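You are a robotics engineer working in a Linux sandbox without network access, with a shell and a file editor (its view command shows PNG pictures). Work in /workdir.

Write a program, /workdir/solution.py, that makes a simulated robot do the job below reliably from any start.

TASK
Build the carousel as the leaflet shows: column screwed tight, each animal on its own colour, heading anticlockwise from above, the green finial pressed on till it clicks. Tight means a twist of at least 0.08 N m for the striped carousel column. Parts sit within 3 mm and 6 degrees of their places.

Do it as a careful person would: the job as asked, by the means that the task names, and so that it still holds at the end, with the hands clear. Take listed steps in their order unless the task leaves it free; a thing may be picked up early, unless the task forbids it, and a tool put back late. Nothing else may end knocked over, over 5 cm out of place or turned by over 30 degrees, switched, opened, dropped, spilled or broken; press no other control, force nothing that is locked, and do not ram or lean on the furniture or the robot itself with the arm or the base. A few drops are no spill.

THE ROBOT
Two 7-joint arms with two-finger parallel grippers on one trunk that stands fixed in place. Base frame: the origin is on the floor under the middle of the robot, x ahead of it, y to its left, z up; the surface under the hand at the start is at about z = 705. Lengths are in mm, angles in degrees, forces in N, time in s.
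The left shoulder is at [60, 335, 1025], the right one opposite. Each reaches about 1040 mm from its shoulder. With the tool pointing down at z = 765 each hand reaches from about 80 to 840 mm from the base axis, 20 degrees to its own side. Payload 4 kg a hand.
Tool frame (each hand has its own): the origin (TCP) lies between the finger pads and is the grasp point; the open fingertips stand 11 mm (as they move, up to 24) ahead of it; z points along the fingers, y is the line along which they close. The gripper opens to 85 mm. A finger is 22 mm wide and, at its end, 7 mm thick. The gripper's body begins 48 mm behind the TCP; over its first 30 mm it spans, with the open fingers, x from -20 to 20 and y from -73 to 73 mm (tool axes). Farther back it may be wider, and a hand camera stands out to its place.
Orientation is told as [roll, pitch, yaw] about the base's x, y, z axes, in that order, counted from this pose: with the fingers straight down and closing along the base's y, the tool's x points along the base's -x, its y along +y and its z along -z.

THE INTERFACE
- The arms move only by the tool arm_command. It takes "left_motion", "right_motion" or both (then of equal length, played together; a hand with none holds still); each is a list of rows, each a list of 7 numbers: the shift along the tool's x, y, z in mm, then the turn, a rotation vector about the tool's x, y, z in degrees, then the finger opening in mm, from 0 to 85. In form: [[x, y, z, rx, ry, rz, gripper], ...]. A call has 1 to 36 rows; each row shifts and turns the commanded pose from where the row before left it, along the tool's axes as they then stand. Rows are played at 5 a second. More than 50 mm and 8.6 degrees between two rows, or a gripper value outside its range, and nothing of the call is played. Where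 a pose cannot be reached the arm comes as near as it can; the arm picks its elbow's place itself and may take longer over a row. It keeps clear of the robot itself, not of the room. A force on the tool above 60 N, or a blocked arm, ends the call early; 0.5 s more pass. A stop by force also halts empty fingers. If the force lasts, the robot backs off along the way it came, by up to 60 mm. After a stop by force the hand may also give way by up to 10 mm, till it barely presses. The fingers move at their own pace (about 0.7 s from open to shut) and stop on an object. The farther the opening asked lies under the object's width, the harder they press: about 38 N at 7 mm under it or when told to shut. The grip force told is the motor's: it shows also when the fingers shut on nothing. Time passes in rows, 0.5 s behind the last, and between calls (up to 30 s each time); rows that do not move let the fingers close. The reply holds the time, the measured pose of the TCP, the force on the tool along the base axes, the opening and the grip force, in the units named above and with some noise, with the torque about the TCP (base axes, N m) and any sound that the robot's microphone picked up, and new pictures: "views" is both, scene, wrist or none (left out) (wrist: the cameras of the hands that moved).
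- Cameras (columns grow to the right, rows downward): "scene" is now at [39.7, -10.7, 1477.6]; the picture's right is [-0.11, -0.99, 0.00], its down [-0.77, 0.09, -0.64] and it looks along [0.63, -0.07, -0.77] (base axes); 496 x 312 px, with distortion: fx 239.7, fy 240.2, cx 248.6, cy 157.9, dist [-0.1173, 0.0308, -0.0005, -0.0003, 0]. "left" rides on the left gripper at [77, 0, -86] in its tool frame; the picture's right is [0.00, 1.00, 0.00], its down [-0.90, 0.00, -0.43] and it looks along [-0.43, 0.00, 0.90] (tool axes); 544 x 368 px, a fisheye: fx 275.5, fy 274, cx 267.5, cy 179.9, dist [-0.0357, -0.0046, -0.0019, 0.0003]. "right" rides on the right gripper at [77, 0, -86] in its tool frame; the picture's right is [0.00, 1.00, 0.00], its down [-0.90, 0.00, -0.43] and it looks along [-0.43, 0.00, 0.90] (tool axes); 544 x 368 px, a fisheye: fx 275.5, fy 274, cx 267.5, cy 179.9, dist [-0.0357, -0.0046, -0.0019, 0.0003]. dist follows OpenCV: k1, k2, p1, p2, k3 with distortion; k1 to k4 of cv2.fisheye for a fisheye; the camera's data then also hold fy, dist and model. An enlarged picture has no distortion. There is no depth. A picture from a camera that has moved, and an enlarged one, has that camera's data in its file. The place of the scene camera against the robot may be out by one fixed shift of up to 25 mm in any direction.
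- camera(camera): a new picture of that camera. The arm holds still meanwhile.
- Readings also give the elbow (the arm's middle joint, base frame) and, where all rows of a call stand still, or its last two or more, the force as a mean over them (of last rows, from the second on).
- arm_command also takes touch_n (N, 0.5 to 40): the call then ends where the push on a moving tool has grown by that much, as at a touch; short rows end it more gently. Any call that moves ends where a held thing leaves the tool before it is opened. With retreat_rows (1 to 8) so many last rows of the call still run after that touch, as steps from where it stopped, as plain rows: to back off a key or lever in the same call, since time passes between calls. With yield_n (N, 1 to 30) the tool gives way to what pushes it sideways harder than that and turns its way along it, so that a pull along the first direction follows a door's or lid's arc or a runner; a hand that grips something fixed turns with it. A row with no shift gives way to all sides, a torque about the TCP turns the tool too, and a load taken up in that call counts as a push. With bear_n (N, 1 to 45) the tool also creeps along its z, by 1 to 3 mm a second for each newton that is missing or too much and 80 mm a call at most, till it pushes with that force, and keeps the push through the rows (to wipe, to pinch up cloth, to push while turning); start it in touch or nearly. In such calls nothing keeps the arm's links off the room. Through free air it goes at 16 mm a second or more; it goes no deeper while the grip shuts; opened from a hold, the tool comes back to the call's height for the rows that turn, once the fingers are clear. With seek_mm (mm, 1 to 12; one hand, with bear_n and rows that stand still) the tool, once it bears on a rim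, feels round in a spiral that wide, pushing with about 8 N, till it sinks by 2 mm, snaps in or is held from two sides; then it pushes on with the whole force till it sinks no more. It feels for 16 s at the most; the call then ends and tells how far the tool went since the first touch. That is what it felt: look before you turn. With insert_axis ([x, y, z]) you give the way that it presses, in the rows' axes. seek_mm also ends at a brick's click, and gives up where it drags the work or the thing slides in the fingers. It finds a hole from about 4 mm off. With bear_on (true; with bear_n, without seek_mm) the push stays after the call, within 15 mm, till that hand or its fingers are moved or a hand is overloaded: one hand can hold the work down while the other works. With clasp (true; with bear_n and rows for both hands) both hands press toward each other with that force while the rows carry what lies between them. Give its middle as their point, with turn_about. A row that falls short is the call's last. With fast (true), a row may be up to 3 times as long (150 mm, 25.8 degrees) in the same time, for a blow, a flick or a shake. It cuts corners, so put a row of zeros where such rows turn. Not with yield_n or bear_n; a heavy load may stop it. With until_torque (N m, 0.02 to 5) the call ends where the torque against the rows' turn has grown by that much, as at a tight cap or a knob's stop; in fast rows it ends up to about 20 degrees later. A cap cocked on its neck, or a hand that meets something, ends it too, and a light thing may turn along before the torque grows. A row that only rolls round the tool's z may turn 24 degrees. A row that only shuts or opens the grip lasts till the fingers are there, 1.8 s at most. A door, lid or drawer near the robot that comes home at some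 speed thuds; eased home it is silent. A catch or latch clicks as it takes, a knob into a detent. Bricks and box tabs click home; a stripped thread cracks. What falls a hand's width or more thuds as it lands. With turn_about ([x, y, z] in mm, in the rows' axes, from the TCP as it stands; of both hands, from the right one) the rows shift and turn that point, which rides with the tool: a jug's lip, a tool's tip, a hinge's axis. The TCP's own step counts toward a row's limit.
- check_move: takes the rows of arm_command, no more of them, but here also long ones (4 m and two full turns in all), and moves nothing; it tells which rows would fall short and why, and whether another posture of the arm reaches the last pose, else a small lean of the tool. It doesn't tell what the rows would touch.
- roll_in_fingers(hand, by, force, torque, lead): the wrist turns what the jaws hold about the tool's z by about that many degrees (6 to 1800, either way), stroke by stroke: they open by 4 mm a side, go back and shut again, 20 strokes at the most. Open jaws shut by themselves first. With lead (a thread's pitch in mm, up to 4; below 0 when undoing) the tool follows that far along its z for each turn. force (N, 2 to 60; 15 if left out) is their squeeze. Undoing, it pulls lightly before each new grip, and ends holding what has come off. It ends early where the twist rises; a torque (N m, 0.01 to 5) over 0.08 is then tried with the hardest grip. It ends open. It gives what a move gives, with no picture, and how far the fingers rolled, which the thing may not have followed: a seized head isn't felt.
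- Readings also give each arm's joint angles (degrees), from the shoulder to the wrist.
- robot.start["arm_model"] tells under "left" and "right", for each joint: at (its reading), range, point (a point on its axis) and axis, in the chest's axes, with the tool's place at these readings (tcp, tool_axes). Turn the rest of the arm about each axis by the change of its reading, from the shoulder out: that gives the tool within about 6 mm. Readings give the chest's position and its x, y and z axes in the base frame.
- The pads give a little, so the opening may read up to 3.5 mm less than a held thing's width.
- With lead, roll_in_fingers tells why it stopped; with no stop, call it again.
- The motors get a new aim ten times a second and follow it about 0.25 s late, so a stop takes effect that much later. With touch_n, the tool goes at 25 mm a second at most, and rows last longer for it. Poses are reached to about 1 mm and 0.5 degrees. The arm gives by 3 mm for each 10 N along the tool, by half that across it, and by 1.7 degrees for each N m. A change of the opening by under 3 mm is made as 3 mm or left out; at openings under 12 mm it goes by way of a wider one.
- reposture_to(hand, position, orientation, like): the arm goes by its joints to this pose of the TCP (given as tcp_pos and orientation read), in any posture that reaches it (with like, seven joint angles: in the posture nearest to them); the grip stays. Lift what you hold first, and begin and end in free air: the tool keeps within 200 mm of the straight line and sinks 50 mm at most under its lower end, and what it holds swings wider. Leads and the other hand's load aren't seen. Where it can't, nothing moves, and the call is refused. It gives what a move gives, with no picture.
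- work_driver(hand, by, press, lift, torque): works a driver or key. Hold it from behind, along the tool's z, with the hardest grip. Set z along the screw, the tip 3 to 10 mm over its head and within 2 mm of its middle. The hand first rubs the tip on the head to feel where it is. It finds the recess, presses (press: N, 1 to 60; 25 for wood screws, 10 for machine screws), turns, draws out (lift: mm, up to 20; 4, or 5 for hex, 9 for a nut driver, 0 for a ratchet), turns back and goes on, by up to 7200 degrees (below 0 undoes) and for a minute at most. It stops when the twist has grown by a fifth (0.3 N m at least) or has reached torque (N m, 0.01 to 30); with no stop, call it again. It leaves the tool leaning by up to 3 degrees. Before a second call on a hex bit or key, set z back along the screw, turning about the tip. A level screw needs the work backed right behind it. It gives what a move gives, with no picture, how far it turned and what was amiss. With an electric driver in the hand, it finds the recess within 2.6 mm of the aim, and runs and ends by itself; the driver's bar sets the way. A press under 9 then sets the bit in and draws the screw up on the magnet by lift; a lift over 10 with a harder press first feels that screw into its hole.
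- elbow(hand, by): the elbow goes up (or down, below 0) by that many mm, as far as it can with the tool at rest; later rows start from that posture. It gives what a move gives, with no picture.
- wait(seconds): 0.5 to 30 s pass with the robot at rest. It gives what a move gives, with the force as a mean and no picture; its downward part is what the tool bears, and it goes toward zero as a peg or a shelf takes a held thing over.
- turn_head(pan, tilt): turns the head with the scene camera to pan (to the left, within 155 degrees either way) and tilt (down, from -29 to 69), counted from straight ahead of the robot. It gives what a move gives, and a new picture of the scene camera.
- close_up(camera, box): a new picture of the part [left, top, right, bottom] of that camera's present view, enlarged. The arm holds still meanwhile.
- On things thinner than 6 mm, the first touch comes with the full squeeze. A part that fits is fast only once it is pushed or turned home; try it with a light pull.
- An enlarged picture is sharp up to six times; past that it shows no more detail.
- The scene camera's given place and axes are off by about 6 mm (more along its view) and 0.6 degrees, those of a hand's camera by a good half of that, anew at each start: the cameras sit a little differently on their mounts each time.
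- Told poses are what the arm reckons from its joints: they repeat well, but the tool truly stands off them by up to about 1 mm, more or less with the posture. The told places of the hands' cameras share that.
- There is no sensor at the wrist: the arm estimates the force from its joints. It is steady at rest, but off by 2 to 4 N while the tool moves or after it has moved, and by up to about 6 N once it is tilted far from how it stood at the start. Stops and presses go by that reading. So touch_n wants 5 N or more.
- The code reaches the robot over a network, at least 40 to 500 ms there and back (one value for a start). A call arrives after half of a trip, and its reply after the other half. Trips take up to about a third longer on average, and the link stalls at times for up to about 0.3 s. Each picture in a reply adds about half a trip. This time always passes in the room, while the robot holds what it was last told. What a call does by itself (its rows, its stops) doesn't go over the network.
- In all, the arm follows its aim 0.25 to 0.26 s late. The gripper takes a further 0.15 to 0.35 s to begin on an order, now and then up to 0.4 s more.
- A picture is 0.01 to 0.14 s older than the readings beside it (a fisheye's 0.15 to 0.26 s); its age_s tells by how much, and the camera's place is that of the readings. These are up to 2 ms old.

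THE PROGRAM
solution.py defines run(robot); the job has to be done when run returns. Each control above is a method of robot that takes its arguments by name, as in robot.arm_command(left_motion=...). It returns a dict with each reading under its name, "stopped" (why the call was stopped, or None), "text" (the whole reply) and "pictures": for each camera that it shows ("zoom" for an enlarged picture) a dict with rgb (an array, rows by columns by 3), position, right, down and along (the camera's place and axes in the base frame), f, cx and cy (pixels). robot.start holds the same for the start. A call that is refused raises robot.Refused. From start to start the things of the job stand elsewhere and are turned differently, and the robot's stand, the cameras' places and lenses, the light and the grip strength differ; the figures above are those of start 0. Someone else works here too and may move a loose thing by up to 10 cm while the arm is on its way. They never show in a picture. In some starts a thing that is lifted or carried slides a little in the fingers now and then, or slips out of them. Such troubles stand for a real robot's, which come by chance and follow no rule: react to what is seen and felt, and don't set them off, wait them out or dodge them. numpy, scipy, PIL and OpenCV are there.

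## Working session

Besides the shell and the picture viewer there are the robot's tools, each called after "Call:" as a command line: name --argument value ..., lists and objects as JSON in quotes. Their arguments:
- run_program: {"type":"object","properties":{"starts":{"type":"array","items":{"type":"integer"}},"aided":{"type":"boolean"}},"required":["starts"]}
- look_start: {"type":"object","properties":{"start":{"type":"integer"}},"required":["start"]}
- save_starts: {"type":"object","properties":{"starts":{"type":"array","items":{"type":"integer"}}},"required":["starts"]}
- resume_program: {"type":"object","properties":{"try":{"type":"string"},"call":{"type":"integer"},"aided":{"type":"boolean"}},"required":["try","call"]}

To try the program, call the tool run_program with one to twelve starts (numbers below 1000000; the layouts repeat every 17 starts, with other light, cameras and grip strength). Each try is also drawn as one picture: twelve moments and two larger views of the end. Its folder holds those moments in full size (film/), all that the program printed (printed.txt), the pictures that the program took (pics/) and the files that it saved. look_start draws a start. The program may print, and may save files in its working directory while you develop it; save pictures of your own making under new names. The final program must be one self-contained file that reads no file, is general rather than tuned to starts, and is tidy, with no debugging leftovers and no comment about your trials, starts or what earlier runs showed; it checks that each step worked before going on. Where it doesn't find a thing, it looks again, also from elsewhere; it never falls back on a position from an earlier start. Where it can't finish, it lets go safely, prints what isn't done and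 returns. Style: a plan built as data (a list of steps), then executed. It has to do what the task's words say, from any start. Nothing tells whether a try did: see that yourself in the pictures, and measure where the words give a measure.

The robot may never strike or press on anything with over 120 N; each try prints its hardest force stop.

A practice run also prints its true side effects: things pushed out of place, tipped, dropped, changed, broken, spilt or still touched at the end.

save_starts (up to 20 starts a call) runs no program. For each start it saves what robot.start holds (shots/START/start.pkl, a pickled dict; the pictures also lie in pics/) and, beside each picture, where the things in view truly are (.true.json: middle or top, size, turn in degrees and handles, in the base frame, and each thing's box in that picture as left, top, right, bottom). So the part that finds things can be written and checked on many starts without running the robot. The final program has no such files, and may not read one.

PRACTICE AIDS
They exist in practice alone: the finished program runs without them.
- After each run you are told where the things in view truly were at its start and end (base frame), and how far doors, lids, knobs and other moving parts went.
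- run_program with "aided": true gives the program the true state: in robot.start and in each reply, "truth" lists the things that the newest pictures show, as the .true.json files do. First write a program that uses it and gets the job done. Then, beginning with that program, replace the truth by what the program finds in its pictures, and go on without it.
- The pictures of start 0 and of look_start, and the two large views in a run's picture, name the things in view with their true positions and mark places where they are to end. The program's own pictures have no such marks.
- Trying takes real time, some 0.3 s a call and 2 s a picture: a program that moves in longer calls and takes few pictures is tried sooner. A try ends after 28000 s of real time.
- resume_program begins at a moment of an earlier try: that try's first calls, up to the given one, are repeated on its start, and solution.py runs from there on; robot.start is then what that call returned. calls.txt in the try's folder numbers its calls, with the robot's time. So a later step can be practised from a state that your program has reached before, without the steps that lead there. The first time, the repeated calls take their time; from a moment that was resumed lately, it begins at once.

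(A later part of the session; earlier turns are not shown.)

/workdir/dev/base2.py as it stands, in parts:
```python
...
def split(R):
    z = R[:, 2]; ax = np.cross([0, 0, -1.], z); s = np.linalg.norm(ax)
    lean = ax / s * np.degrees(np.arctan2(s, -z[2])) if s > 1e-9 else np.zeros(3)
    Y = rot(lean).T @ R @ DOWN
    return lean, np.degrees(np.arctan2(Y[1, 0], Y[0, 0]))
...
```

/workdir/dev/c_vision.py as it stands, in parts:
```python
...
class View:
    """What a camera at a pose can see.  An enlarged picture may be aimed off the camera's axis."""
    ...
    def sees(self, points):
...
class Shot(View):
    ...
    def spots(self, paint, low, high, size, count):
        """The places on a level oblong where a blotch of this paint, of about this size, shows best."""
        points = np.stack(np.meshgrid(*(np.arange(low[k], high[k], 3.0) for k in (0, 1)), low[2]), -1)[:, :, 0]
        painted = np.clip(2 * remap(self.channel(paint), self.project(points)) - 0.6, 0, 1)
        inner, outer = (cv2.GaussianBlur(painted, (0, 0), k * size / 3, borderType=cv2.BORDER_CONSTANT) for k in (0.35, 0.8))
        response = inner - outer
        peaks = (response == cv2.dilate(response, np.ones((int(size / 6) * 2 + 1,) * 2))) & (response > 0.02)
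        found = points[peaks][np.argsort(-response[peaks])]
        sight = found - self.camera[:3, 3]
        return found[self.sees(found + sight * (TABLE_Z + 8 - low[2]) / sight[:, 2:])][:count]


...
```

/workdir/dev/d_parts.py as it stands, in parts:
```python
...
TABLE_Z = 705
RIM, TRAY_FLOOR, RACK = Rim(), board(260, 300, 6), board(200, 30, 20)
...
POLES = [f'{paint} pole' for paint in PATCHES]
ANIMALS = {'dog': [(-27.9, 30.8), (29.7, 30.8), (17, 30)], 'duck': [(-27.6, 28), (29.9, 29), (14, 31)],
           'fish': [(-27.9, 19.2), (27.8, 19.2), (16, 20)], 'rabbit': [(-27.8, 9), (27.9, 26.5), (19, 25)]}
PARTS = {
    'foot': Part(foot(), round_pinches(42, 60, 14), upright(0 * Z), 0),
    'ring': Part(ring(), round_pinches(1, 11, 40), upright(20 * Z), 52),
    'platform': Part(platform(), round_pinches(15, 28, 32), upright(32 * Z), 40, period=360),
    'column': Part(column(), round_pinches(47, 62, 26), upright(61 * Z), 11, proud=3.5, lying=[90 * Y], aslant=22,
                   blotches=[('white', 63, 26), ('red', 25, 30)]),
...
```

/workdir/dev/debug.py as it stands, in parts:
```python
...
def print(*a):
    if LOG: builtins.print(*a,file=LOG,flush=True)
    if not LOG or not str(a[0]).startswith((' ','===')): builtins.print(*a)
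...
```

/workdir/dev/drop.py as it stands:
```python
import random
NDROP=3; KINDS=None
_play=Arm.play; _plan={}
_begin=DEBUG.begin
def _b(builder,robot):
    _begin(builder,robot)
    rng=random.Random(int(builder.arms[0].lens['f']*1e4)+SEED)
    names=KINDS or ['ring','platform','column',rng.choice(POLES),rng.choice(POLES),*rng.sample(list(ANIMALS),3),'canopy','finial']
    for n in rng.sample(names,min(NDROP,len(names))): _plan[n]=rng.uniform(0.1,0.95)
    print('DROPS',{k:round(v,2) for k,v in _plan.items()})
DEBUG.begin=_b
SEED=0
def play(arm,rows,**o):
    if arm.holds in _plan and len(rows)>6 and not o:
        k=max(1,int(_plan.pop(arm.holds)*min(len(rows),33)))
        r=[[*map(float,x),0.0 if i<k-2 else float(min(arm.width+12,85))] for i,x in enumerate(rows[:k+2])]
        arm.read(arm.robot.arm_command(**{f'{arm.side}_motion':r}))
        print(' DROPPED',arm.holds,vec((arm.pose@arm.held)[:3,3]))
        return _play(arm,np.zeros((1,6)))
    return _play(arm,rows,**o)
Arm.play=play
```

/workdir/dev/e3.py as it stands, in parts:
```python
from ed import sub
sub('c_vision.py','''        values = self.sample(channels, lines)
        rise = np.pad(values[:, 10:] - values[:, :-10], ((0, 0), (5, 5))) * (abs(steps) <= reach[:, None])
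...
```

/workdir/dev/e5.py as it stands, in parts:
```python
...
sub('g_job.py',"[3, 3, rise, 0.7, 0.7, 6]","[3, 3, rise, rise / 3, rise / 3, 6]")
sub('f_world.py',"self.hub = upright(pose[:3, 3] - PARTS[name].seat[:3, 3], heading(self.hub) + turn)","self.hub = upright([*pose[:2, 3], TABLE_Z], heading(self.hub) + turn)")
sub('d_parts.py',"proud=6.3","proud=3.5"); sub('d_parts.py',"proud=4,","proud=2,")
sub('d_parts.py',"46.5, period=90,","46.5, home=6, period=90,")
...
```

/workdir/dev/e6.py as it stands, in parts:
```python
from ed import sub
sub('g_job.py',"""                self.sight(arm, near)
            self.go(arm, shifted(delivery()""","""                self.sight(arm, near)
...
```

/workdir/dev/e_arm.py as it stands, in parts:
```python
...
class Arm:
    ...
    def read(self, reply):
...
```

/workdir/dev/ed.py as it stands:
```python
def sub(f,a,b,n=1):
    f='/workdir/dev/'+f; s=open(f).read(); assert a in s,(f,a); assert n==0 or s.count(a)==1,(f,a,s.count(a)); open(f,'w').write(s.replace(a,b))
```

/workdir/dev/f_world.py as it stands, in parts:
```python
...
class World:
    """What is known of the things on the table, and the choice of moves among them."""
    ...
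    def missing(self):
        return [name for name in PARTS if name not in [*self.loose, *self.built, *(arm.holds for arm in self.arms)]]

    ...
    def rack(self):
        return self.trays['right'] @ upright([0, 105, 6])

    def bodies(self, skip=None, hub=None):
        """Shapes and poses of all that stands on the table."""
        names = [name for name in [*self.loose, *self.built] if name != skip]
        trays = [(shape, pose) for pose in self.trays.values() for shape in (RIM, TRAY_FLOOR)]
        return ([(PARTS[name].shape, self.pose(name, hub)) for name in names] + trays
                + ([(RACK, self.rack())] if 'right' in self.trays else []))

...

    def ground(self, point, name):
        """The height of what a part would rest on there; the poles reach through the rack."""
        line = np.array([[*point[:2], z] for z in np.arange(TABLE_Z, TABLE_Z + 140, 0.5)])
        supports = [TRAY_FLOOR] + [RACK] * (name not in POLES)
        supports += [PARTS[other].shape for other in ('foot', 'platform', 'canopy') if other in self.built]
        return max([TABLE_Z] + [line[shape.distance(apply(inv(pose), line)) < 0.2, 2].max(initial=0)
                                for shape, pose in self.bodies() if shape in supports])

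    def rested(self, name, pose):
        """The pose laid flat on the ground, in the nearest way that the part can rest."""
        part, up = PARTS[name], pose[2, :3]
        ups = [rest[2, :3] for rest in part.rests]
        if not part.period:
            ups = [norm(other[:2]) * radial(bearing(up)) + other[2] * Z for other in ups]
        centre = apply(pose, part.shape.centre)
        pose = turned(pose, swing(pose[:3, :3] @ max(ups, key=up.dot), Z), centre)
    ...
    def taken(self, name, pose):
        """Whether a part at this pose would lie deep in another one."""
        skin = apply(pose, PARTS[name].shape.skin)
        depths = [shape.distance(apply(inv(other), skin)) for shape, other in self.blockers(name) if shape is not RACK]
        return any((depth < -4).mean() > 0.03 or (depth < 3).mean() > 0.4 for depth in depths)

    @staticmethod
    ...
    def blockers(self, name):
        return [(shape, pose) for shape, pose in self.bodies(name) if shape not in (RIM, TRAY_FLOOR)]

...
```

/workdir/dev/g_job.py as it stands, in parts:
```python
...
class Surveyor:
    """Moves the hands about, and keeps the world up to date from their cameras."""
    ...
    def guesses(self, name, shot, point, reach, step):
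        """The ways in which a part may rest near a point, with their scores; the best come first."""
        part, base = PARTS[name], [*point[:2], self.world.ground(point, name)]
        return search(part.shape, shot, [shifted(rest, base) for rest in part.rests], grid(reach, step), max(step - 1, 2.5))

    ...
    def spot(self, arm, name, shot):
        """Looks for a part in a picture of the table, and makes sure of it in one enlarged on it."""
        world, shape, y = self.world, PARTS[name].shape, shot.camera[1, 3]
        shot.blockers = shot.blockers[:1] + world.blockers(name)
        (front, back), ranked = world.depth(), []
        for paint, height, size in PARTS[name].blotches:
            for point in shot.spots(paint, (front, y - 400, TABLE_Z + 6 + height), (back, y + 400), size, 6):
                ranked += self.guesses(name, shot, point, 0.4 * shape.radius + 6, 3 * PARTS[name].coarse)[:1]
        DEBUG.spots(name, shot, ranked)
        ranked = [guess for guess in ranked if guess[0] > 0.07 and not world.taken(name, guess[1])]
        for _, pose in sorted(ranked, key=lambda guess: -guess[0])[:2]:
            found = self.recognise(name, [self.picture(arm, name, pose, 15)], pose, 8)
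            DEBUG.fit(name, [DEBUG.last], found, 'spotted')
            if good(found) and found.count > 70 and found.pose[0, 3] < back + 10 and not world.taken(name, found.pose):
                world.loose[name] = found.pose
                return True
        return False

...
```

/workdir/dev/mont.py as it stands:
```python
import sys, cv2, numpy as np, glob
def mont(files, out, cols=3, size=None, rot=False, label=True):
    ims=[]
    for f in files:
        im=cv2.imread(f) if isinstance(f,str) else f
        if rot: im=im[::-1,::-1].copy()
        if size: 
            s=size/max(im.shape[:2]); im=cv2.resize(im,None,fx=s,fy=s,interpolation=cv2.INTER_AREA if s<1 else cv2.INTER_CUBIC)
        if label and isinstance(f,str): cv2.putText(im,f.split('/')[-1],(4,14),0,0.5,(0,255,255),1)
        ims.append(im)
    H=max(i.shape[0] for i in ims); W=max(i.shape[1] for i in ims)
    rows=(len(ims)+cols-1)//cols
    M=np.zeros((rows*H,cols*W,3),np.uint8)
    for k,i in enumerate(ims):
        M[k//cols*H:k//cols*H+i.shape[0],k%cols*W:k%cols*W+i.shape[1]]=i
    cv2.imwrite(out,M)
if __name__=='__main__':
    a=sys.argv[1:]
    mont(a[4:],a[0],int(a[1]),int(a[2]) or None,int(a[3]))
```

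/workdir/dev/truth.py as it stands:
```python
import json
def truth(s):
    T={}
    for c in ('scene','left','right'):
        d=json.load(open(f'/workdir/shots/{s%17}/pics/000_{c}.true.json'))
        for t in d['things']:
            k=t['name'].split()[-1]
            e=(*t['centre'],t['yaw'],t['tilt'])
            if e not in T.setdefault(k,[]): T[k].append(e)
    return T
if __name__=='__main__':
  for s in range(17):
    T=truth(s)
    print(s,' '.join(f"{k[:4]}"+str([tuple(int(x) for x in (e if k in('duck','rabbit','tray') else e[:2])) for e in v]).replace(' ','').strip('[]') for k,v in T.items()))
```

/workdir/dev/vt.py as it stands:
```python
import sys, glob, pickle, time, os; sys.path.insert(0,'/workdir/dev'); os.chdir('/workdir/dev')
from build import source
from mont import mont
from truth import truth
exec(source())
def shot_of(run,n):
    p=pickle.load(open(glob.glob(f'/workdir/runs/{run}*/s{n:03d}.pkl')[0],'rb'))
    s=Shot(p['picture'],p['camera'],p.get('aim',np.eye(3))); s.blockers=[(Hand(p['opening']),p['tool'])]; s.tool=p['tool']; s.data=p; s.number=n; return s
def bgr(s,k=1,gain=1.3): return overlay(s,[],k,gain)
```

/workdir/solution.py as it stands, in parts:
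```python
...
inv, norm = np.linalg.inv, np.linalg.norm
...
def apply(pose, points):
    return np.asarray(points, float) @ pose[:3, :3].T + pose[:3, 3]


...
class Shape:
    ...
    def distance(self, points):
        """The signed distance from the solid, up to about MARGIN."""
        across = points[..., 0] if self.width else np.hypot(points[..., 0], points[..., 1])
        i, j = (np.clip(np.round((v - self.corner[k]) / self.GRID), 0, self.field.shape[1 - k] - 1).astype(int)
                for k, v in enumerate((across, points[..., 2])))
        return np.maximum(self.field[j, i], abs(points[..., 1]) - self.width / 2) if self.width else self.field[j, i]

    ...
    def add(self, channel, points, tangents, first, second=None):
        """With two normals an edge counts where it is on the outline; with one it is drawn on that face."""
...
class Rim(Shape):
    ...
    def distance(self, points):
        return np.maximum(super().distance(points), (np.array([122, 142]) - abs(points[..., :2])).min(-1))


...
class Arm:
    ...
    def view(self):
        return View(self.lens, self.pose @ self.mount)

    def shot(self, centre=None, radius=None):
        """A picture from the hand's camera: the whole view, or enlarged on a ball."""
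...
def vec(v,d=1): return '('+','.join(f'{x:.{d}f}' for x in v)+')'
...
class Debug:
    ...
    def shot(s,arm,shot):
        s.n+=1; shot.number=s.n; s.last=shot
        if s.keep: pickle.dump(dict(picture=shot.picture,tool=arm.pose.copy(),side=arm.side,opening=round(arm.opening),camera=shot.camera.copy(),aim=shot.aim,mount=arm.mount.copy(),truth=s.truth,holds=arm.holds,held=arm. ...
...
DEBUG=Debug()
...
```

Call:
run_program --starts '[22,23,24,25,26]' --aided true

```text
start 22: the program ran to its end; ended at 765 s after 546 calls; force stops 0; side effects: none; picture: runs/028_start22/film.png
truly, at the start (base frame, mm): carousel foot middle [638.0, -105.0, 741.0], turned 91.0 degrees; wooden spacer ring middle [723.0, 110.0, 717.0], turned -95.0 degrees; carousel platform middle [687.0, 264.0, 725.0], turned -75.0 degrees; carousel pole middle [561.0, -291.0, 761.0], turned -91.0 degrees; carousel pole middle [611.0, -292.0, 761.0], turned -91.0 degrees; carousel pole middle [661.0, -293.0, 761.0], turned -91.0 degrees; carousel pole middle [711.0, -294.0, 761.0], turned -91.0 degrees; carousel dog middle [573.0, 309.0, 732.0], turned -87.0 degrees; carousel duck middle [630.0, -327.0, 731.0], turned -166.0 degrees; carousel fish middle [565.0, 196.0, 729.0], turned -107.0 degrees; carousel rabbit middle [585.0, -565.0, 731.0], turned -157.0 degrees; carousel canopy middle [663.0, -443.0, 730.0], turned -81.0 degrees; striped carousel column middle [643.0, 118.0, 765.0], turned -95.0 degrees; carousel finial middle [568.0, 117.0, 724.0], turned -95.0 degrees; wooden play tray middle [653.0, 217.0, 712.0], turned -95.0 degrees; wooden play tray middle [634.0, -398.0, 718.0], turned -91.0 degrees
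truly, at the end (base frame, mm): carousel foot middle [638.0, -105.0, 741.0], turned 91.0 degrees; wooden spacer ring middle [598.0, -87.0, 731.0], turned -56.0 degrees; carousel platform middle [687.0, 264.0, 725.0], turned -75.0 degrees; carousel pole middle [561.0, -291.0, 761.0], turned -91.0 degrees; carousel pole middle [611.0, -292.0, 761.0], turned -91.0 degrees; carousel pole middle [661.0, -293.0, 761.0], turned -91.0 degrees; carousel pole middle [711.0, -294.0, 761.0], turned -91.0 degrees; carousel dog middle [573.0, 309.0, 732.0], turned -87.0 degrees; carousel duck middle [630.0, -327.0, 731.0], turned -166.0 degrees; carousel fish middle [565.0, 196.0, 729.0], turned -107.0 degrees; carousel rabbit middle [585.0, -565.0, 731.0], turned -157.0 degrees; carousel canopy middle [663.0, -443.0, 730.0], turned -81.0 degrees; striped carousel column middle [643.0, 118.0, 765.0], turned -95.0 degrees; carousel finial middle [568.0, 117.0, 724.0], turned -95.0 degrees; wooden play tray middle [634.0, -398.0, 718.0], turned -91.0 degrees
truly, parts that move: top grey drawer slides from 0 (shut) to 296 (open) mm: 0 at the start, 0 to 0 on the way, 0 at the end; left birch drawer slides from 0 (shut) to 304 (open) mm: 0 at the start, 0 to 0 on the way, 0 at the end
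DROPS {'column': 0.22, 'ring': 0.78, 'rabbit': 0.63}
Trouble with the ring on the axle: it slipped out of the fingers
Trouble with the ring on the axle: not found: ring
Trouble with the ring on the axle: not found: ring
Trouble with the ring on the axle: not found: ring
Trouble with the ring on the axle: not found: ring
Trouble with the ring on the axle: not found: ring
Trouble with the ring on the axle: not found: ring
Trouble with the ring on the axle: not found: ring
Not done: the ring on the axle; the platform on the ring; the column on the stud; the column screwed tight; the red pole in its hole; the yellow pole in its hole; the blue pole in its hole; the pink pole in its hole; the dog on its colour; the duck on its colour; the fish on its colour; the rabbit on its colour; the dog still heading right; the duck still heading right; the fish still heading right; the rabbit still heading right; the red pole set upright; the yellow pole set upright; the blue pole set upright; the pink pole set upright; the canopy on the poles; the finial on the spindle; the finial pressed home

start 23: the program ran to its end; ended at 845 s after 541 calls; force stops 0; side effects: none; picture: runs/028_start23/film.png
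truly, at the start (base frame, mm): carousel foot middle [613.0, -22.0, 741.0], turned 78.0 degrees; wooden spacer ring middle [762.0, 149.0, 717.0], turned -88.0 degrees; carousel platform middle [707.0, 297.0, 725.0], turned -68.0 degrees; carousel pole middle [611.0, -207.0, 761.0], turned -95.0 degrees; carousel pole middle [661.0, -211.0, 761.0], turned -95.0 degrees; carousel pole middle [711.0, -215.0, 761.0], turned -95.0 degrees; carousel pole middle [760.0, -219.0, 761.0], turned -95.0 degrees; carousel dog middle [588.0, 327.0, 732.0], turned -80.0 degrees; carousel duck middle [591.0, -295.0, 731.0], turned 80.0 degrees; carousel fish middle [595.0, 213.0, 729.0], turned -100.0 degrees; carousel rabbit middle [585.0, -396.0, 733.0], turned -85.0 degrees; carousel canopy middle [704.0, -365.0, 730.0], turned -85.0 degrees; striped carousel column middle [682.0, 146.0, 765.0], turned -88.0 degrees; carousel finial middle [608.0, 135.0, 724.0], turned -88.0 degrees; wooden play tray middle [678.0, 246.0, 712.0], turned -88.0 degrees; wooden play tray middle [677.0, -318.0, 718.0], turned -95.0 degrees
truly, at the end (base frame, mm): carousel foot middle [613.0, -22.0, 741.0], turned 78.0 degrees; wooden spacer ring middle [131.0, -113.0, 52.0], turned 99.0 degrees; carousel platform middle [707.0, 297.0, 725.0], turned -68.0 degrees; carousel pole middle [611.0, -207.0, 761.0], turned -95.0 degrees; carousel pole middle [661.0, -211.0, 761.0], turned -95.0 degrees; carousel pole middle [711.0, -215.0, 761.0], turned -95.0 degrees; carousel pole middle [760.0, -219.0, 761.0], turned -95.0 degrees; carousel dog middle [588.0, 327.0, 732.0], turned -80.0 degrees; carousel duck middle [591.0, -295.0, 731.0], turned 80.0 degrees; carousel fish middle [595.0, 213.0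, 729.0], turned -100.0 degrees; carousel rabbit middle [585.0, -396.0, 733.0], turned -85.0 degrees; carousel canopy middle [704.0, -365.0, 730.0], turned -85.0 degrees; striped carousel column middle [682.0, 146.0, 765.0], turned -88.0 degrees; carousel finial middle [608.0, 135.0, 724.0], turned -88.0 degrees
truly, parts that move: top grey drawer slides from 0 (shut) to 296 (open) mm: 0 at the start, 0 to 0 on the way, 0 at the end; left birch drawer slides from 0 (shut) to 304 (open) mm: 0 at the start, 0 to 0 on the way, 0 at the end
DROPS {'column': 0.22, 'ring': 0.78, 'rabbit': 0.63}
Trouble with the ring on the axle: it slipped out of the fingers
Trouble with the ring on the axle: not found: ring
Trouble with the ring on the axle: not found: ring
Trouble with the ring on the axle: not found: ring
Trouble with the ring on the axle: not found: ring
Trouble with the ring on the axle: not found: ring
Trouble with the ring on the axle: not found: ring
Trouble with the ring on the axle: not found: ring
Not done: the ring on the axle; the platform on the ring; the column on the stud; the column screwed tight; the red pole in its hole; the yellow pole in its hole; the blue pole in its hole; the pink pole in its hole; the dog on its colour; the duck on its colour; the fish on its colour; the rabbit on its colour; the dog still heading right; the duck still heading right; the fish still heading right; the rabbit still heading right; the red pole set upright; the yellow pole set upright; the blue pole set upright; the pink pole set upright; the canopy on the poles; the finial on the spindle; the finial pressed home

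start 24: the program ran to its end; ended at 949 s after 579 calls; force stops 0; side effects: none; picture: runs/028_start24/film.png
truly, at the start (base frame, mm): carousel foot middle [707.0, -78.0, 741.0], turned 124.0 degrees; wooden spacer ring middle [806.0, 93.0, 717.0], turned -94.0 degrees; carousel platform middle [767.0, 246.0, 725.0], turned -74.0 degrees; carousel pole middle [639.0, -281.0, 761.0], turned -86.0 degrees; carousel pole middle [689.0, -277.0, 761.0], turned -86.0 degrees; carousel pole middle [738.0, -273.0, 761.0], turned -86.0 degrees; carousel pole middle [788.0, -269.0, 761.0], turned -86.0 degrees; carousel dog middle [652.0, 288.0, 732.0], turned -86.0 degrees; carousel duck middle [633.0, -371.0, 731.0], turned 89.0 degrees; carousel fish middle [647.0, 174.0, 729.0], turned -106.0 degrees; carousel rabbit middle [700.0, -578.0, 727.0], turned 119.0 degrees; carousel canopy middle [755.0, -422.0, 730.0], turned -76.0 degrees; striped carousel column middle [726.0, 98.0, 765.0], turned -94.0 degrees; carousel finial middle [651.0, 96.0, 724.0], turned -94.0 degrees; wooden play tray middle [722.0, -380.0, 718.0], turned -86.0 degrees
truly, at the end (base frame, mm): carousel foot middle [709.0, -77.0, 741.0], turned 124.0 degrees; wooden spacer ring middle [708.0, -77.0, 731.0], turned -101.0 degrees; carousel platform middle [708.0, -77.0, 751.0], turned -13.0 degrees; carousel pole middle [753.0, -49.0, 790.0], turned -4.0 degrees; carousel pole middle [680.0, -32.0, 790.0], turned -136.0 degrees; carousel pole middle [664.0, -105.0, 790.0], turned -12.0 degrees; carousel pole middle [736.0, -122.0, 790.0], turned -94.0 degrees; carousel dog middle [752.0, -48.0, 772.0], turned 121.0 degrees; carousel duck middle [679.0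, -33.0, 771.0], turned -148.0 degrees; carousel fish middle [664.0, -105.0, 769.0], turned -59.0 degrees; carousel rabbit middle [736.0, -121.0, 773.0], turned 30.0 degrees; carousel canopy middle [708.0, -77.0, 847.0], turned -13.0 degrees; striped carousel column middle [709.0, -77.0, 820.0], turned -108.0 degrees; carousel finial middle [709.0, -77.0, 880.0], turned -132.0 degrees
truly, parts that move: top grey drawer slides from 0 (shut) to 296 (open) mm: 0 at the start, 0 to 0 on the way, 0 at the end; left birch drawer slides from 0 (shut) to 304 (open) mm: 0 at the start, 0 to 0 on the way, 0 at the end; middle birch drawer slides from 0 (shut) to 304 (open) mm: 0 at the start, 0 to 0 on the way, 0 at the end
DROPS {'column': 0.22, 'ring': 0.78, 'rabbit': 0.63}
Trouble with the ring on the axle: it slipped out of the fingers
Trouble with the column on the stud: it slipped out of the fingers
Trouble with the rabbit on its colour: it slipped out of the fingers
Trouble with the rabbit on its colour: the rabbit is not where it was
The carousel is built.

start 25: the program ran to its end; ended at 836 s after 566 calls; force stops 0; side effects: none; picture: runs/028_start25/film.png
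truly, at the start (base frame, mm): carousel foot middle [610.0, 27.0, 741.0], turned 51.0 degrees; wooden spacer ring middle [693.0, 236.0, 717.0], turned -94.0 degrees; carousel platform middle [654.0, 389.0, 725.0], turned -74.0 degrees; carousel pole middle [560.0, -145.0, 761.0], turned -90.0 degrees; carousel pole middle [610.0, -145.0, 761.0], turned -90.0 degrees; carousel pole middle [660.0, -145.0, 761.0], turned -90.0 degrees; carousel pole middle [710.0, -145.0, 761.0], turned -90.0 degrees; carousel dog middle [539.0, 432.0, 732.0], turned -86.0 degrees; carousel duck middle [535.0, -355.0, 731.0], turned 41.0 degrees; carousel fish middle [533.0, 318.0, 729.0], turned -106.0 degrees; carousel rabbit middle [547.0, -445.0, 715.0], turned 148.0 degrees; carousel canopy middle [685.0, -294.0, 730.0], turned -103.0 degrees; striped carousel column middle [613.0, 242.0, 765.0], turned -94.0 degrees; carousel finial middle [538.0, 239.0, 724.0], turned -94.0 degrees; wooden play tray middle [620.0, 341.0, 712.0], turned -94.0 degrees; wooden play tray middle [635.0, -250.0, 718.0], turned -90.0 degrees
truly, at the end (base frame, mm): carousel foot middle [610.0, 27.0, 741.0], turned 51.0 degrees; wooden spacer ring middle [581.0, 39.0, 731.0], turned -164.0 degrees; carousel platform middle [654.0, 389.0, 725.0], turned -74.0 degrees; carousel pole middle [560.0, -145.0, 761.0], turned -90.0 degrees; carousel pole middle [610.0, -145.0, 761.0], turned -90.0 degrees; carousel pole middle [660.0, -145.0, 761.0], turned -90.0 degrees; carousel pole middle [710.0, -145.0, 761.0], turned -90.0 degrees; carousel dog middle [539.0, 432.0, 732.0], turned -86.0 degrees; carousel duck middle [535.0, -355.0, 731.0], turned 41.0 degrees; carousel fish middle [533.0, 318.0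, 729.0], turned -106.0 degrees; carousel rabbit middle [547.0, -445.0, 715.0], turned 148.0 degrees; carousel canopy middle [685.0, -294.0, 730.0], turned -103.0 degrees; striped carousel column middle [613.0, 242.0, 765.0], turned -94.0 degrees; carousel finial middle [538.0, 239.0, 724.0], turned -94.0 degrees; wooden play tray middle [620.0, 341.0, 712.0], turned -94.0 degrees
truly, parts that move: top grey drawer slides from 0 (shut) to 296 (open) mm: 0 at the start, 0 to 0 on the way, 0 at the end; left birch drawer slides from 0 (shut) to 304 (open) mm: 0 at the start, 0 to 0 on the way, 0 at the end
DROPS {'column': 0.22, 'ring': 0.78, 'rabbit': 0.63}
Trouble with the ring on the axle: it slipped out of the fingers
Trouble with the ring on the axle: not found: ring
Trouble with the ring on the axle: not found: ring
Trouble with the ring on the axle: not found: ring
Trouble with the ring on the axle: not found: ring
Trouble with the ring on the axle: not found: ring
Trouble with the ring on the axle: not found: ring
Trouble with the ring on the axle: not found: ring
Not done: the ring on the axle; the platform on the ring; the column on the stud; the column screwed tight; the red pole in its hole; the yellow pole in its hole; the blue pole in its hole; the pink pole in its hole; the dog on its colour; the duck on its colour; the fish on its colour; the rabbit on its colour; the dog still heading right; the duck still heading right; the fish still heading right; the rabbit still heading right; the red pole set upright; the yellow pole set upright; the blue pole set upright; the pink pole set upright; the canopy on the poles; the finial on the spindle; the finial pressed home

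start 26: the program ran to its end; ended at 782 s after 548 calls; force stops 0; side effects: carousel washer on the floor; picture: runs/028_start26/film.png
truly, at the start (base frame, mm): carousel foot middle [632.0, -57.0, 741.0], turned 178.0 degrees; wooden spacer ring middle [716.0, 115.0, 717.0], turned -93.0 degrees; carousel platform middle [674.0, 268.0, 725.0], turned -73.0 degrees; carousel pole middle [560.0, -245.0, 761.0], turned -90.0 degrees; carousel pole middle [610.0, -245.0, 761.0], turned -90.0 degrees; carousel pole middle [660.0, -245.0, 761.0], turned -90.0 degrees; carousel pole middle [710.0, -245.0, 761.0], turned -90.0 degrees; carousel dog middle [558.0, 308.0, 732.0], turned -85.0 degrees; carousel duck middle [547.0, -334.0, 731.0], turned 85.0 degrees; carousel fish middle [555.0, 194.0, 729.0], turned -105.0 degrees; carousel rabbit middle [549.0, -435.0, 733.0], turned -80.0 degrees; carousel canopy middle [665.0, -395.0, 730.0], turned -80.0 degrees; striped carousel column middle [636.0, 120.0, 765.0], turned -93.0 degrees; carousel finial middle [560.0, 116.0, 724.0], turned -93.0 degrees; wooden play tray middle [635.0, -350.0, 718.0], turned -90.0 degrees; wooden play tray middle [641.0, 220.0, 712.0], turned -93.0 degrees
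truly, at the end (base frame, mm): carousel foot middle [632.0, -57.0, 741.0], turned 178.0 degrees; wooden spacer ring middle [331.0, -5.0, 6.0], turned -111.0 degrees; carousel platform middle [674.0, 268.0, 725.0], turned -73.0 degrees; carousel pole middle [560.0, -245.0, 761.0], turned -90.0 degrees; carousel pole middle [610.0, -245.0, 761.0], turned -90.0 degrees; carousel pole middle [660.0, -245.0, 761.0], turned -90.0 degrees; carousel pole middle [710.0, -245.0, 761.0], turned -90.0 degrees; carousel dog middle [558.0, 308.0, 732.0], turned -85.0 degrees; carousel duck middle [547.0, -334.0, 731.0], turned 85.0 degrees; carousel fish middle [555.0, 194.0, 729.0], turned -105.0 degrees; carousel rabbit middle [549.0, -435.0, 733.0], turned -80.0 degrees; carousel canopy middle [665.0, -395.0, 730.0], turned -80.0 degrees; striped carousel column middle [636.0, 120.0, 765.0], turned -93.0 degrees; carousel finial middle [560.0, 116.0, 724.0], turned -93.0 degrees; wooden play tray middle [635.0, -350.0, 718.0], turned -90.0 degrees
truly, parts that move: top grey drawer slides from 0 (shut) to 296 (open) mm: 0 at the start, 0 to 0 on the way, 0 at the end; left birch drawer slides from 0 (shut) to 304 (open) mm: 0 at the start, 0 to 0 on the way, 0 at the end
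DROPS {'column': 0.22, 'ring': 0.78, 'rabbit': 0.63}
Trouble with the ring on the axle: it slipped out of the fingers
Trouble with the ring on the axle: not found: ring
Trouble with the ring on the axle: not found: ring
Trouble with the ring on the axle: not found: ring
Trouble with the ring on the axle: not found: ring
Trouble with the ring on the axle: not found: ring
Trouble with the ring on the axle: not found: ring
Trouble with the ring on the axle: not found: ring
Not done: the ring on the axle; the platform on the ring; the column on the stud; the column screwed tight; the red pole in its hole; the yellow pole in its hole; the blue pole in its hole; the pink pole in its hole; the dog on its colour; the duck on its colour; the fish on its colour; the rabbit on its colour; the dog still heading right; the duck still heading right; the fish still heading right; the rabbit still heading right; the red pole set upright; the yellow pole set upright; the blue pole set upright; the pink pole set upright; the canopy on the poles; the finial on the spindle; the finial pressed home
```

```bash
cd /workdir/dev; for s in 22 23 24 25 26; do grep -B4 -m1 DROPPED ../runs/028_start$s/log.txt | cut -c1-110 | tail -2; done; grep -A9 -m1 DROPPED ../runs/028_start22/log.txt | cut -c1-150;  python3 - <<'E'
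import re,glob
for f in sorted(glob.glob('/workdir/runs/025_start1[578]*/log.txt')):
    L=open(f).read().split('\n'); out=[]
    for l in L:
        m=re.match(r' FIT (.+?) held \[\d+\] \((.*?)\)',l)
        if m: out.append(m[1].split()[0][:4]+str([round(float(v)) for v in m[2].split(',')]))
    print(f.split('/')[3],' '.join(out).replace(', ',','))
E
```

```text
   #57 t116 l 3 (720.7,111.8,770.9) y134 l5 F(1,-1,0) M0.04 o40.0 q63,27
 DROPPED ring (622.3,-84.7,882.0)
   #57 t124 l 3 (760.0,150.7,772.4) y135 l5 F(0,1,0) M-0.05 o40.0 q70,30
 DROPPED ring (602.2,-15.6,884.1)
   #58 t109 l 3 (805.3,92.6,772.6) y135 l15 F(1,0,-3) M-0.18 o40.1 q65,29
 DROPPED ring (659.4,-47.8,880.8)
   #58 t121 l 3 (692.9,235.2,771.2) y134 l0 F(2,-1,1) M-0.06 o40.0 q62,27
 DROPPED ring (592.4,36.7,885.8)
   #59 t120 l 3 (714.7,114.5,771.8) y132 l0 F(1,0,-1) M-0.08 o40.0 q73,24
 DROPPED ring (619.0,-43.1,881.7)
 DROPPED ring (622.3,-84.7,882.0)
   #59 t121 l 1 (621.0,-83.2,907.9) y135 l5 F(0,-0,1) M0.01 o0.0 q79,8
Trouble with the ring on the axle: it slipped out of the fingers
   #60 t125 l 13 (611.5,-78.5,1024.5) y-180 l22 F(0,-1,0) M0.28 o85.2 q69,-42
 SPOTS ring 34
 SPOTS ring 35 (623,-316) 0.18
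   #63 t129 l 15 (571.4,294.8,1024.9) y180 l22 F(0,-1,-0) M0.43 o85.2 q46,-3
 SPOTS ring 36
 SPOTS ring 37
   #66 t133 l 13 (370.5,519.8,980.0) y-160 l0 F(-0,-1,-0) M-0.02 o85.2 q62,18
025_start15 ring[620,-39,884] ring[642,-57,799] plat[629,75,856] plat[639,-56,799] colu[629,-50,859] colu[640,-57,799] red[614,-164,814] red[678,-96,773] yell[606,57,797] yell[680,-21,772] blue[617,59,814] blue[604,-19,772] pink[599,-77,829] pink[604,-94,772] dog[597,-68,888] dog[590,-72,861] duck[658,-106,924] duck[661,-108,862] fish[681,91,868] fish[654,-8,862] rabb[605,-34,883] rabb[592,-43,862] rabb[635,58,866] rabb[590,-43,861] cano[636,-206,909] cano[642,-56,898] fini[616,-42,991] fini[640,-57,897]
025_start17 ring[637,-14,886] ring[647,-21,799] plat[636,113,855] plat[648,-20,798] colu[638,-13,860] colu[648,-21,798] red[624,-133,811] red[685,-58,774] yell[608,87,795] yell[686,18,772] blue[577,-21,842] blue[610,18,773] pink[588,-54,843] pink[611,-58,772] dog[617,-50,884] dog[615,-61,861] duck[663,-69,920] duck[666,-70,862] fish[581,94,865] fish[663,30,861] rabb[586,98,863] rabb[598,-4,862] cano[638,-173,906] cano[647,-20,896] fini[592,19,1000] fini[648,-20,897]
025_start18 ring[639,-44,894] ring[658,-62,799] ring[659,-62,799] plat[634,74,858] plat[658,-62,798] colu[634,-49,865] colu[658,-64,799] red[639,-168,816] red[697,-98,773] yell[620,51,798] yell[696,-22,772] blue[592,-55,846] blue[622,-23,773] pink[599,-89,846] pink[622,-97,772] dog[584,-184,853] dog[609,-74,862] duck[581,-167,859] duck[674,-112,862] fish[703,90,873] fish[676,-12,862] rabb[574,-319,742] rabb[625,-8,916] rabb[608,-47,862] cano[559,57,910] cano[660,-61,898] fini[646,-62,997] fini[661,-61,897]
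```

```bash
cd /workdir/dev; python3 - <<'E'
from ed import sub
sub('c_vision.py','''        found = points[peaks][np.argsort(-response[peaks])]
        sight = found - self.camera[:3, 3]
        return found[self.sees(found + sight * (TABLE_Z + 8 - low[2]) / sight[:, 2:])][:count]
''','''        found = points[peaks][np.argsort(-response[peaks])]
        return found[View(self.picture, self.camera, self.aim).sees(found)][:count]
''')
sub('f_world.py','''    def ground(self, point, name):
        """The height of what a part would rest on there; the poles reach through the rack."""
        line = np.array([[*point[:2], z] for z in np.arange(TABLE_Z, TABLE_Z + 140, 0.5)])
        supports = [TRAY_FLOOR] + [RACK] * (name not in POLES)
        supports += [PARTS[other].shape for other in ('foot', 'platform', 'canopy') if other in self.built]
        return max([TABLE_Z] + [line[shape.distance(apply(inv(pose), line)) < 0.2, 2].max(initial=0)
                                for shape, pose in self.bodies() if shape in supports])
''','''    def ground(self, point, name):
        """The height of what a part would rest on there; the poles reach through the rack."""
        line = point * [1, 1, 0] + np.outer(np.arange(TABLE_Z, TABLE_Z + 140, 0.5), Z)
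        return max([TABLE_Z] + [line[shape.distance(apply(inv(pose), line)) < 0.2, 2].max(initial=0)
                                for shape, pose in self.bodies(name)
                                if shape in SUPPORTS and not (shape is RACK and name in POLES)])

    def landing(self, name, shot, point, height):
        """Where on the ground a thing stands that shows at a point, if that place is in view."""
        sight = point - shot.camera[:3, 3]
        for level in range(TABLE_Z + 48, TABLE_Z - 1, -3):
            place = point + sight * (level + height - point[2]) / sight[2] - height * Z
            if self.ground(place, name) > level - 3:
                return [place] * int(shot.sees(place[None] + 8 * Z)[0])
''')
sub('f_world.py','''        depths = [shape.distance(apply(inv(other), skin)) for shape, other in self.blockers(name) if shape is not RACK]
        return any((depth < -4).mean() > 0.03 or (depth < 3).mean() > 0.4 for depth in depths)
''','''        depths = [(shape, shape.distance(apply(inv(other), skin))) for shape, other in self.blockers(name)]
        return any((depth < -4).mean() > 0.03 or shape not in SUPPORTS and (depth < 3).mean() > 0.4
                   for shape, depth in depths if shape is not RACK)
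''')
sub('g_job.py','''            for point in shot.spots(paint, (front, y - 400, TABLE_Z + 6 + height), (back, y + 400), size, 6):
                ranked += self.guesses(name, shot, point, 0.4 * shape.radius + 6, 3 * PARTS[name].coarse)[:1]
''','''            points = shot.spots(paint, (front, y - 400, TABLE_Z + 6 + height), (back, y + 400), size, 20)
            for point in [place for point in points for place in world.landing(name, shot, point, height)][:10]:
                ranked += self.guesses(name, shot, point, 0.4 * shape.radius + 6, 3 * PARTS[name].coarse)[:1]
''')
open('d_parts.py','r').read()
s=open('d_parts.py').read().rstrip('\n')+"\nSUPPORTS = [TRAY_FLOOR, RACK, *(PARTS[name].shape for name in ('foot', 'platform', 'canopy'))]  # what a part may lie on\n\n\n"
open('d_parts.py','w').write(s)
sub('drop.py',"int(builder.arms[0].lens['f']*1e4)+SEED","int(builder.arms[0].lens['rgb'].sum())+SEED")
E
cat >> drop.py <<'E'
ATTEMPTS=4
_attempt=attempt; _lost=set()
def attempt(builder,skill,subject,title):
    w=builder.world
    if subject in _lost: return True
    if _attempt(builder,skill,subject,title): return True
    print('LOST',subject,*[f"{t['name']} {vec(t['centre'],0)} t{t['tilt']}" for t in DEBUG.truth if subject and subject.split()[-1] in t['name']])
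    if subject not in POLES+list(ANIMALS): return False
    _lost.add(subject)
    if subject in POLES:
        a=list(ANIMALS)[POLES.index(subject)]; _lost.add(a)
    for n in w.missing():
        w.built.append(n); _lost.add(n)
    return True
E
cat > d1.py <<'E'
NDROP=7; KINDS=POLES[1:]+list(ANIMALS)+['canopy','finial']
E
python3 build.py drop.py d1.py; cat build.py; tail -5 ../solution.py
```

```text
1772 lines
import sys, re
ORDER=['a_geometry','b_shapes','c_vision','d_hand','d_parts','e_arm','f_world','g_job']
def source(final=False,extra=''):
    parts=[open(f'/workdir/dev/{n}.py').read().strip('\n') for n in ORDER]
    if final: return '\n'.join(l for l in '\n\n\n'.join(parts).split('\n') if 'DEBUG.' not in l)+'\n'
    parts.insert(-1,open('/workdir/dev/debug.py').read())
    return '\n\n\n'.join(parts)+'\n'+extra+'\n'
if __name__=='__main__':
    final='final' in sys.argv[1:2]
    extra='' if final else '\n'.join(open(a).read() if a.endswith('.py') else a for a in sys.argv[1:])
    s=source(final,extra); compile(s,'solution.py','exec'); open('/workdir/solution.py','w').write(s); print(len(s.split('\n')),'lines')
        w.built.append(n); _lost.add(n)
    return True

NDROP=7; KINDS=POLES[1:]+list(ANIMALS)+['canopy','finial']
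```

```bash
cd /workdir/dev; cat > t23.py <<'E'
exec(open('/workdir/dev/vt.py').read())
import re,types
def ranked(run,n,name):
    shot=shot_of(run,n); world=World([types.SimpleNamespace(holds=None)]); world.__dict__.update(shot.data['world']); world.loose.pop(name,None)
    me=types.SimpleNamespace(world=world); shape=PARTS[name].shape; y=shot.camera[1,3]
    shot.blockers=shot.blockers[:1]+world.blockers(name); (front,back),r=world.depth(),[]; t=time.time()
    for paint,height,size in PARTS[name].blotches:
        points=shot.spots(paint,(front,y-400,TABLE_Z+6+height),(back,y+400),size,20)
        for point in [place for point in points for place in world.landing(name,shot,point,height)][:10]:
            r+=Surveyor.guesses(me,name,shot,point,0.4*shape.radius+6,3*PARTS[name].coarse)[:1]
    r=sorted([g for g in r if not world.taken(name,g[1])],key=lambda g:-g[0])
    print(run,n,name,len(r),*[f'{vec(p[:3,3],0)} {v:.2f}' for v,p in r[:3]],f'{time.time()-t:.1f}s')
if __name__=='__main__':
    ranked('028_start22',34,'ring'); ranked('028_start25',35,'ring'); ranked('028_start25',34,'ring')
    for l in open('../runs/025_start18/log.txt'):
        m=re.match(r' SPOTS (\w+) (\d+) (\(.*)',l)
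        if m: print('   old',m[3].strip()[:60]); ranked('025_start18',int(m[2]),m[1])
E
python3 t23.py 2>&1 | cut -c1-150
```

```text
028_start22 34 ring 1 (597,-84,722) 0.63 0.1s
028_start25 35 ring 1 (581,39,724) 0.63 0.1s
028_start25 34 ring 1 (691,234,711) 0.63 0.1s
   old (680,260) 0.57
025_start18 2 platform 1 (680,260,711) 0.57 0.4s
   old (724,112) 0.64
025_start18 11 ring 1 (724,112,711) 0.64 0.1s
   old (643,115) 0.31 (571,277) 0.14 (574,220) 0.13 (517,213) 0.13
025_start18 11 column 10 (643,115,711) 0.31 (627,240,726) 0.29 (668,294,726) 0.26 3.0s
   old (568,303) 0.46
025_start18 11 dog 2 (568,303,711) 0.46 (732,253,725) 0.24 0.4s
   old (562,190) 0.56
025_start18 11 fish 2 (562,190,711) 0.56 (651,280,736) 0.31 0.4s
   old (568,112) 0.59 (682,7) 0.08
025_start18 11 finial 2 (568,112,711) 0.59 (635,5,714) 0.08 0.1s
   old (661,-65) 0.53
025_start18 17 foot 1 (662,-64,705) 0.52 0.0s
   old (668,-395) 0.59
025_start18 20 canopy 1 (668,-395,711) 0.59 0.1s
   old (532,-303) 0.59
025_start18 29 duck 1 (532,-303,711) 0.59 0.3s
   old (531,-393) 0.57 (768,-378) 0.18
025_start18 29 rabbit 2 (531,-393,711) 0.57 (762,-377,705) 0.19 0.9s
```

```bash
cd /workdir/dev; python3 - <<'E'
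from ed import sub
sub('g_job.py','''                ranked += self.guesses(name, shot, point, 0.4 * shape.radius + 6, 3 * PARTS[name].coarse)[:1]
''','''                for score, pose in self.guesses(name, shot, point, 0.4 * shape.radius + 6, 3 * PARTS[name].coarse)[:1]:
                    ranked.append((score * (0.6 if point[2] > TABLE_Z + 12 else 1), pose))  # seldom on another part
''')
E
python3 build.py drop.py d1.py
```

```text
1773 lines
```

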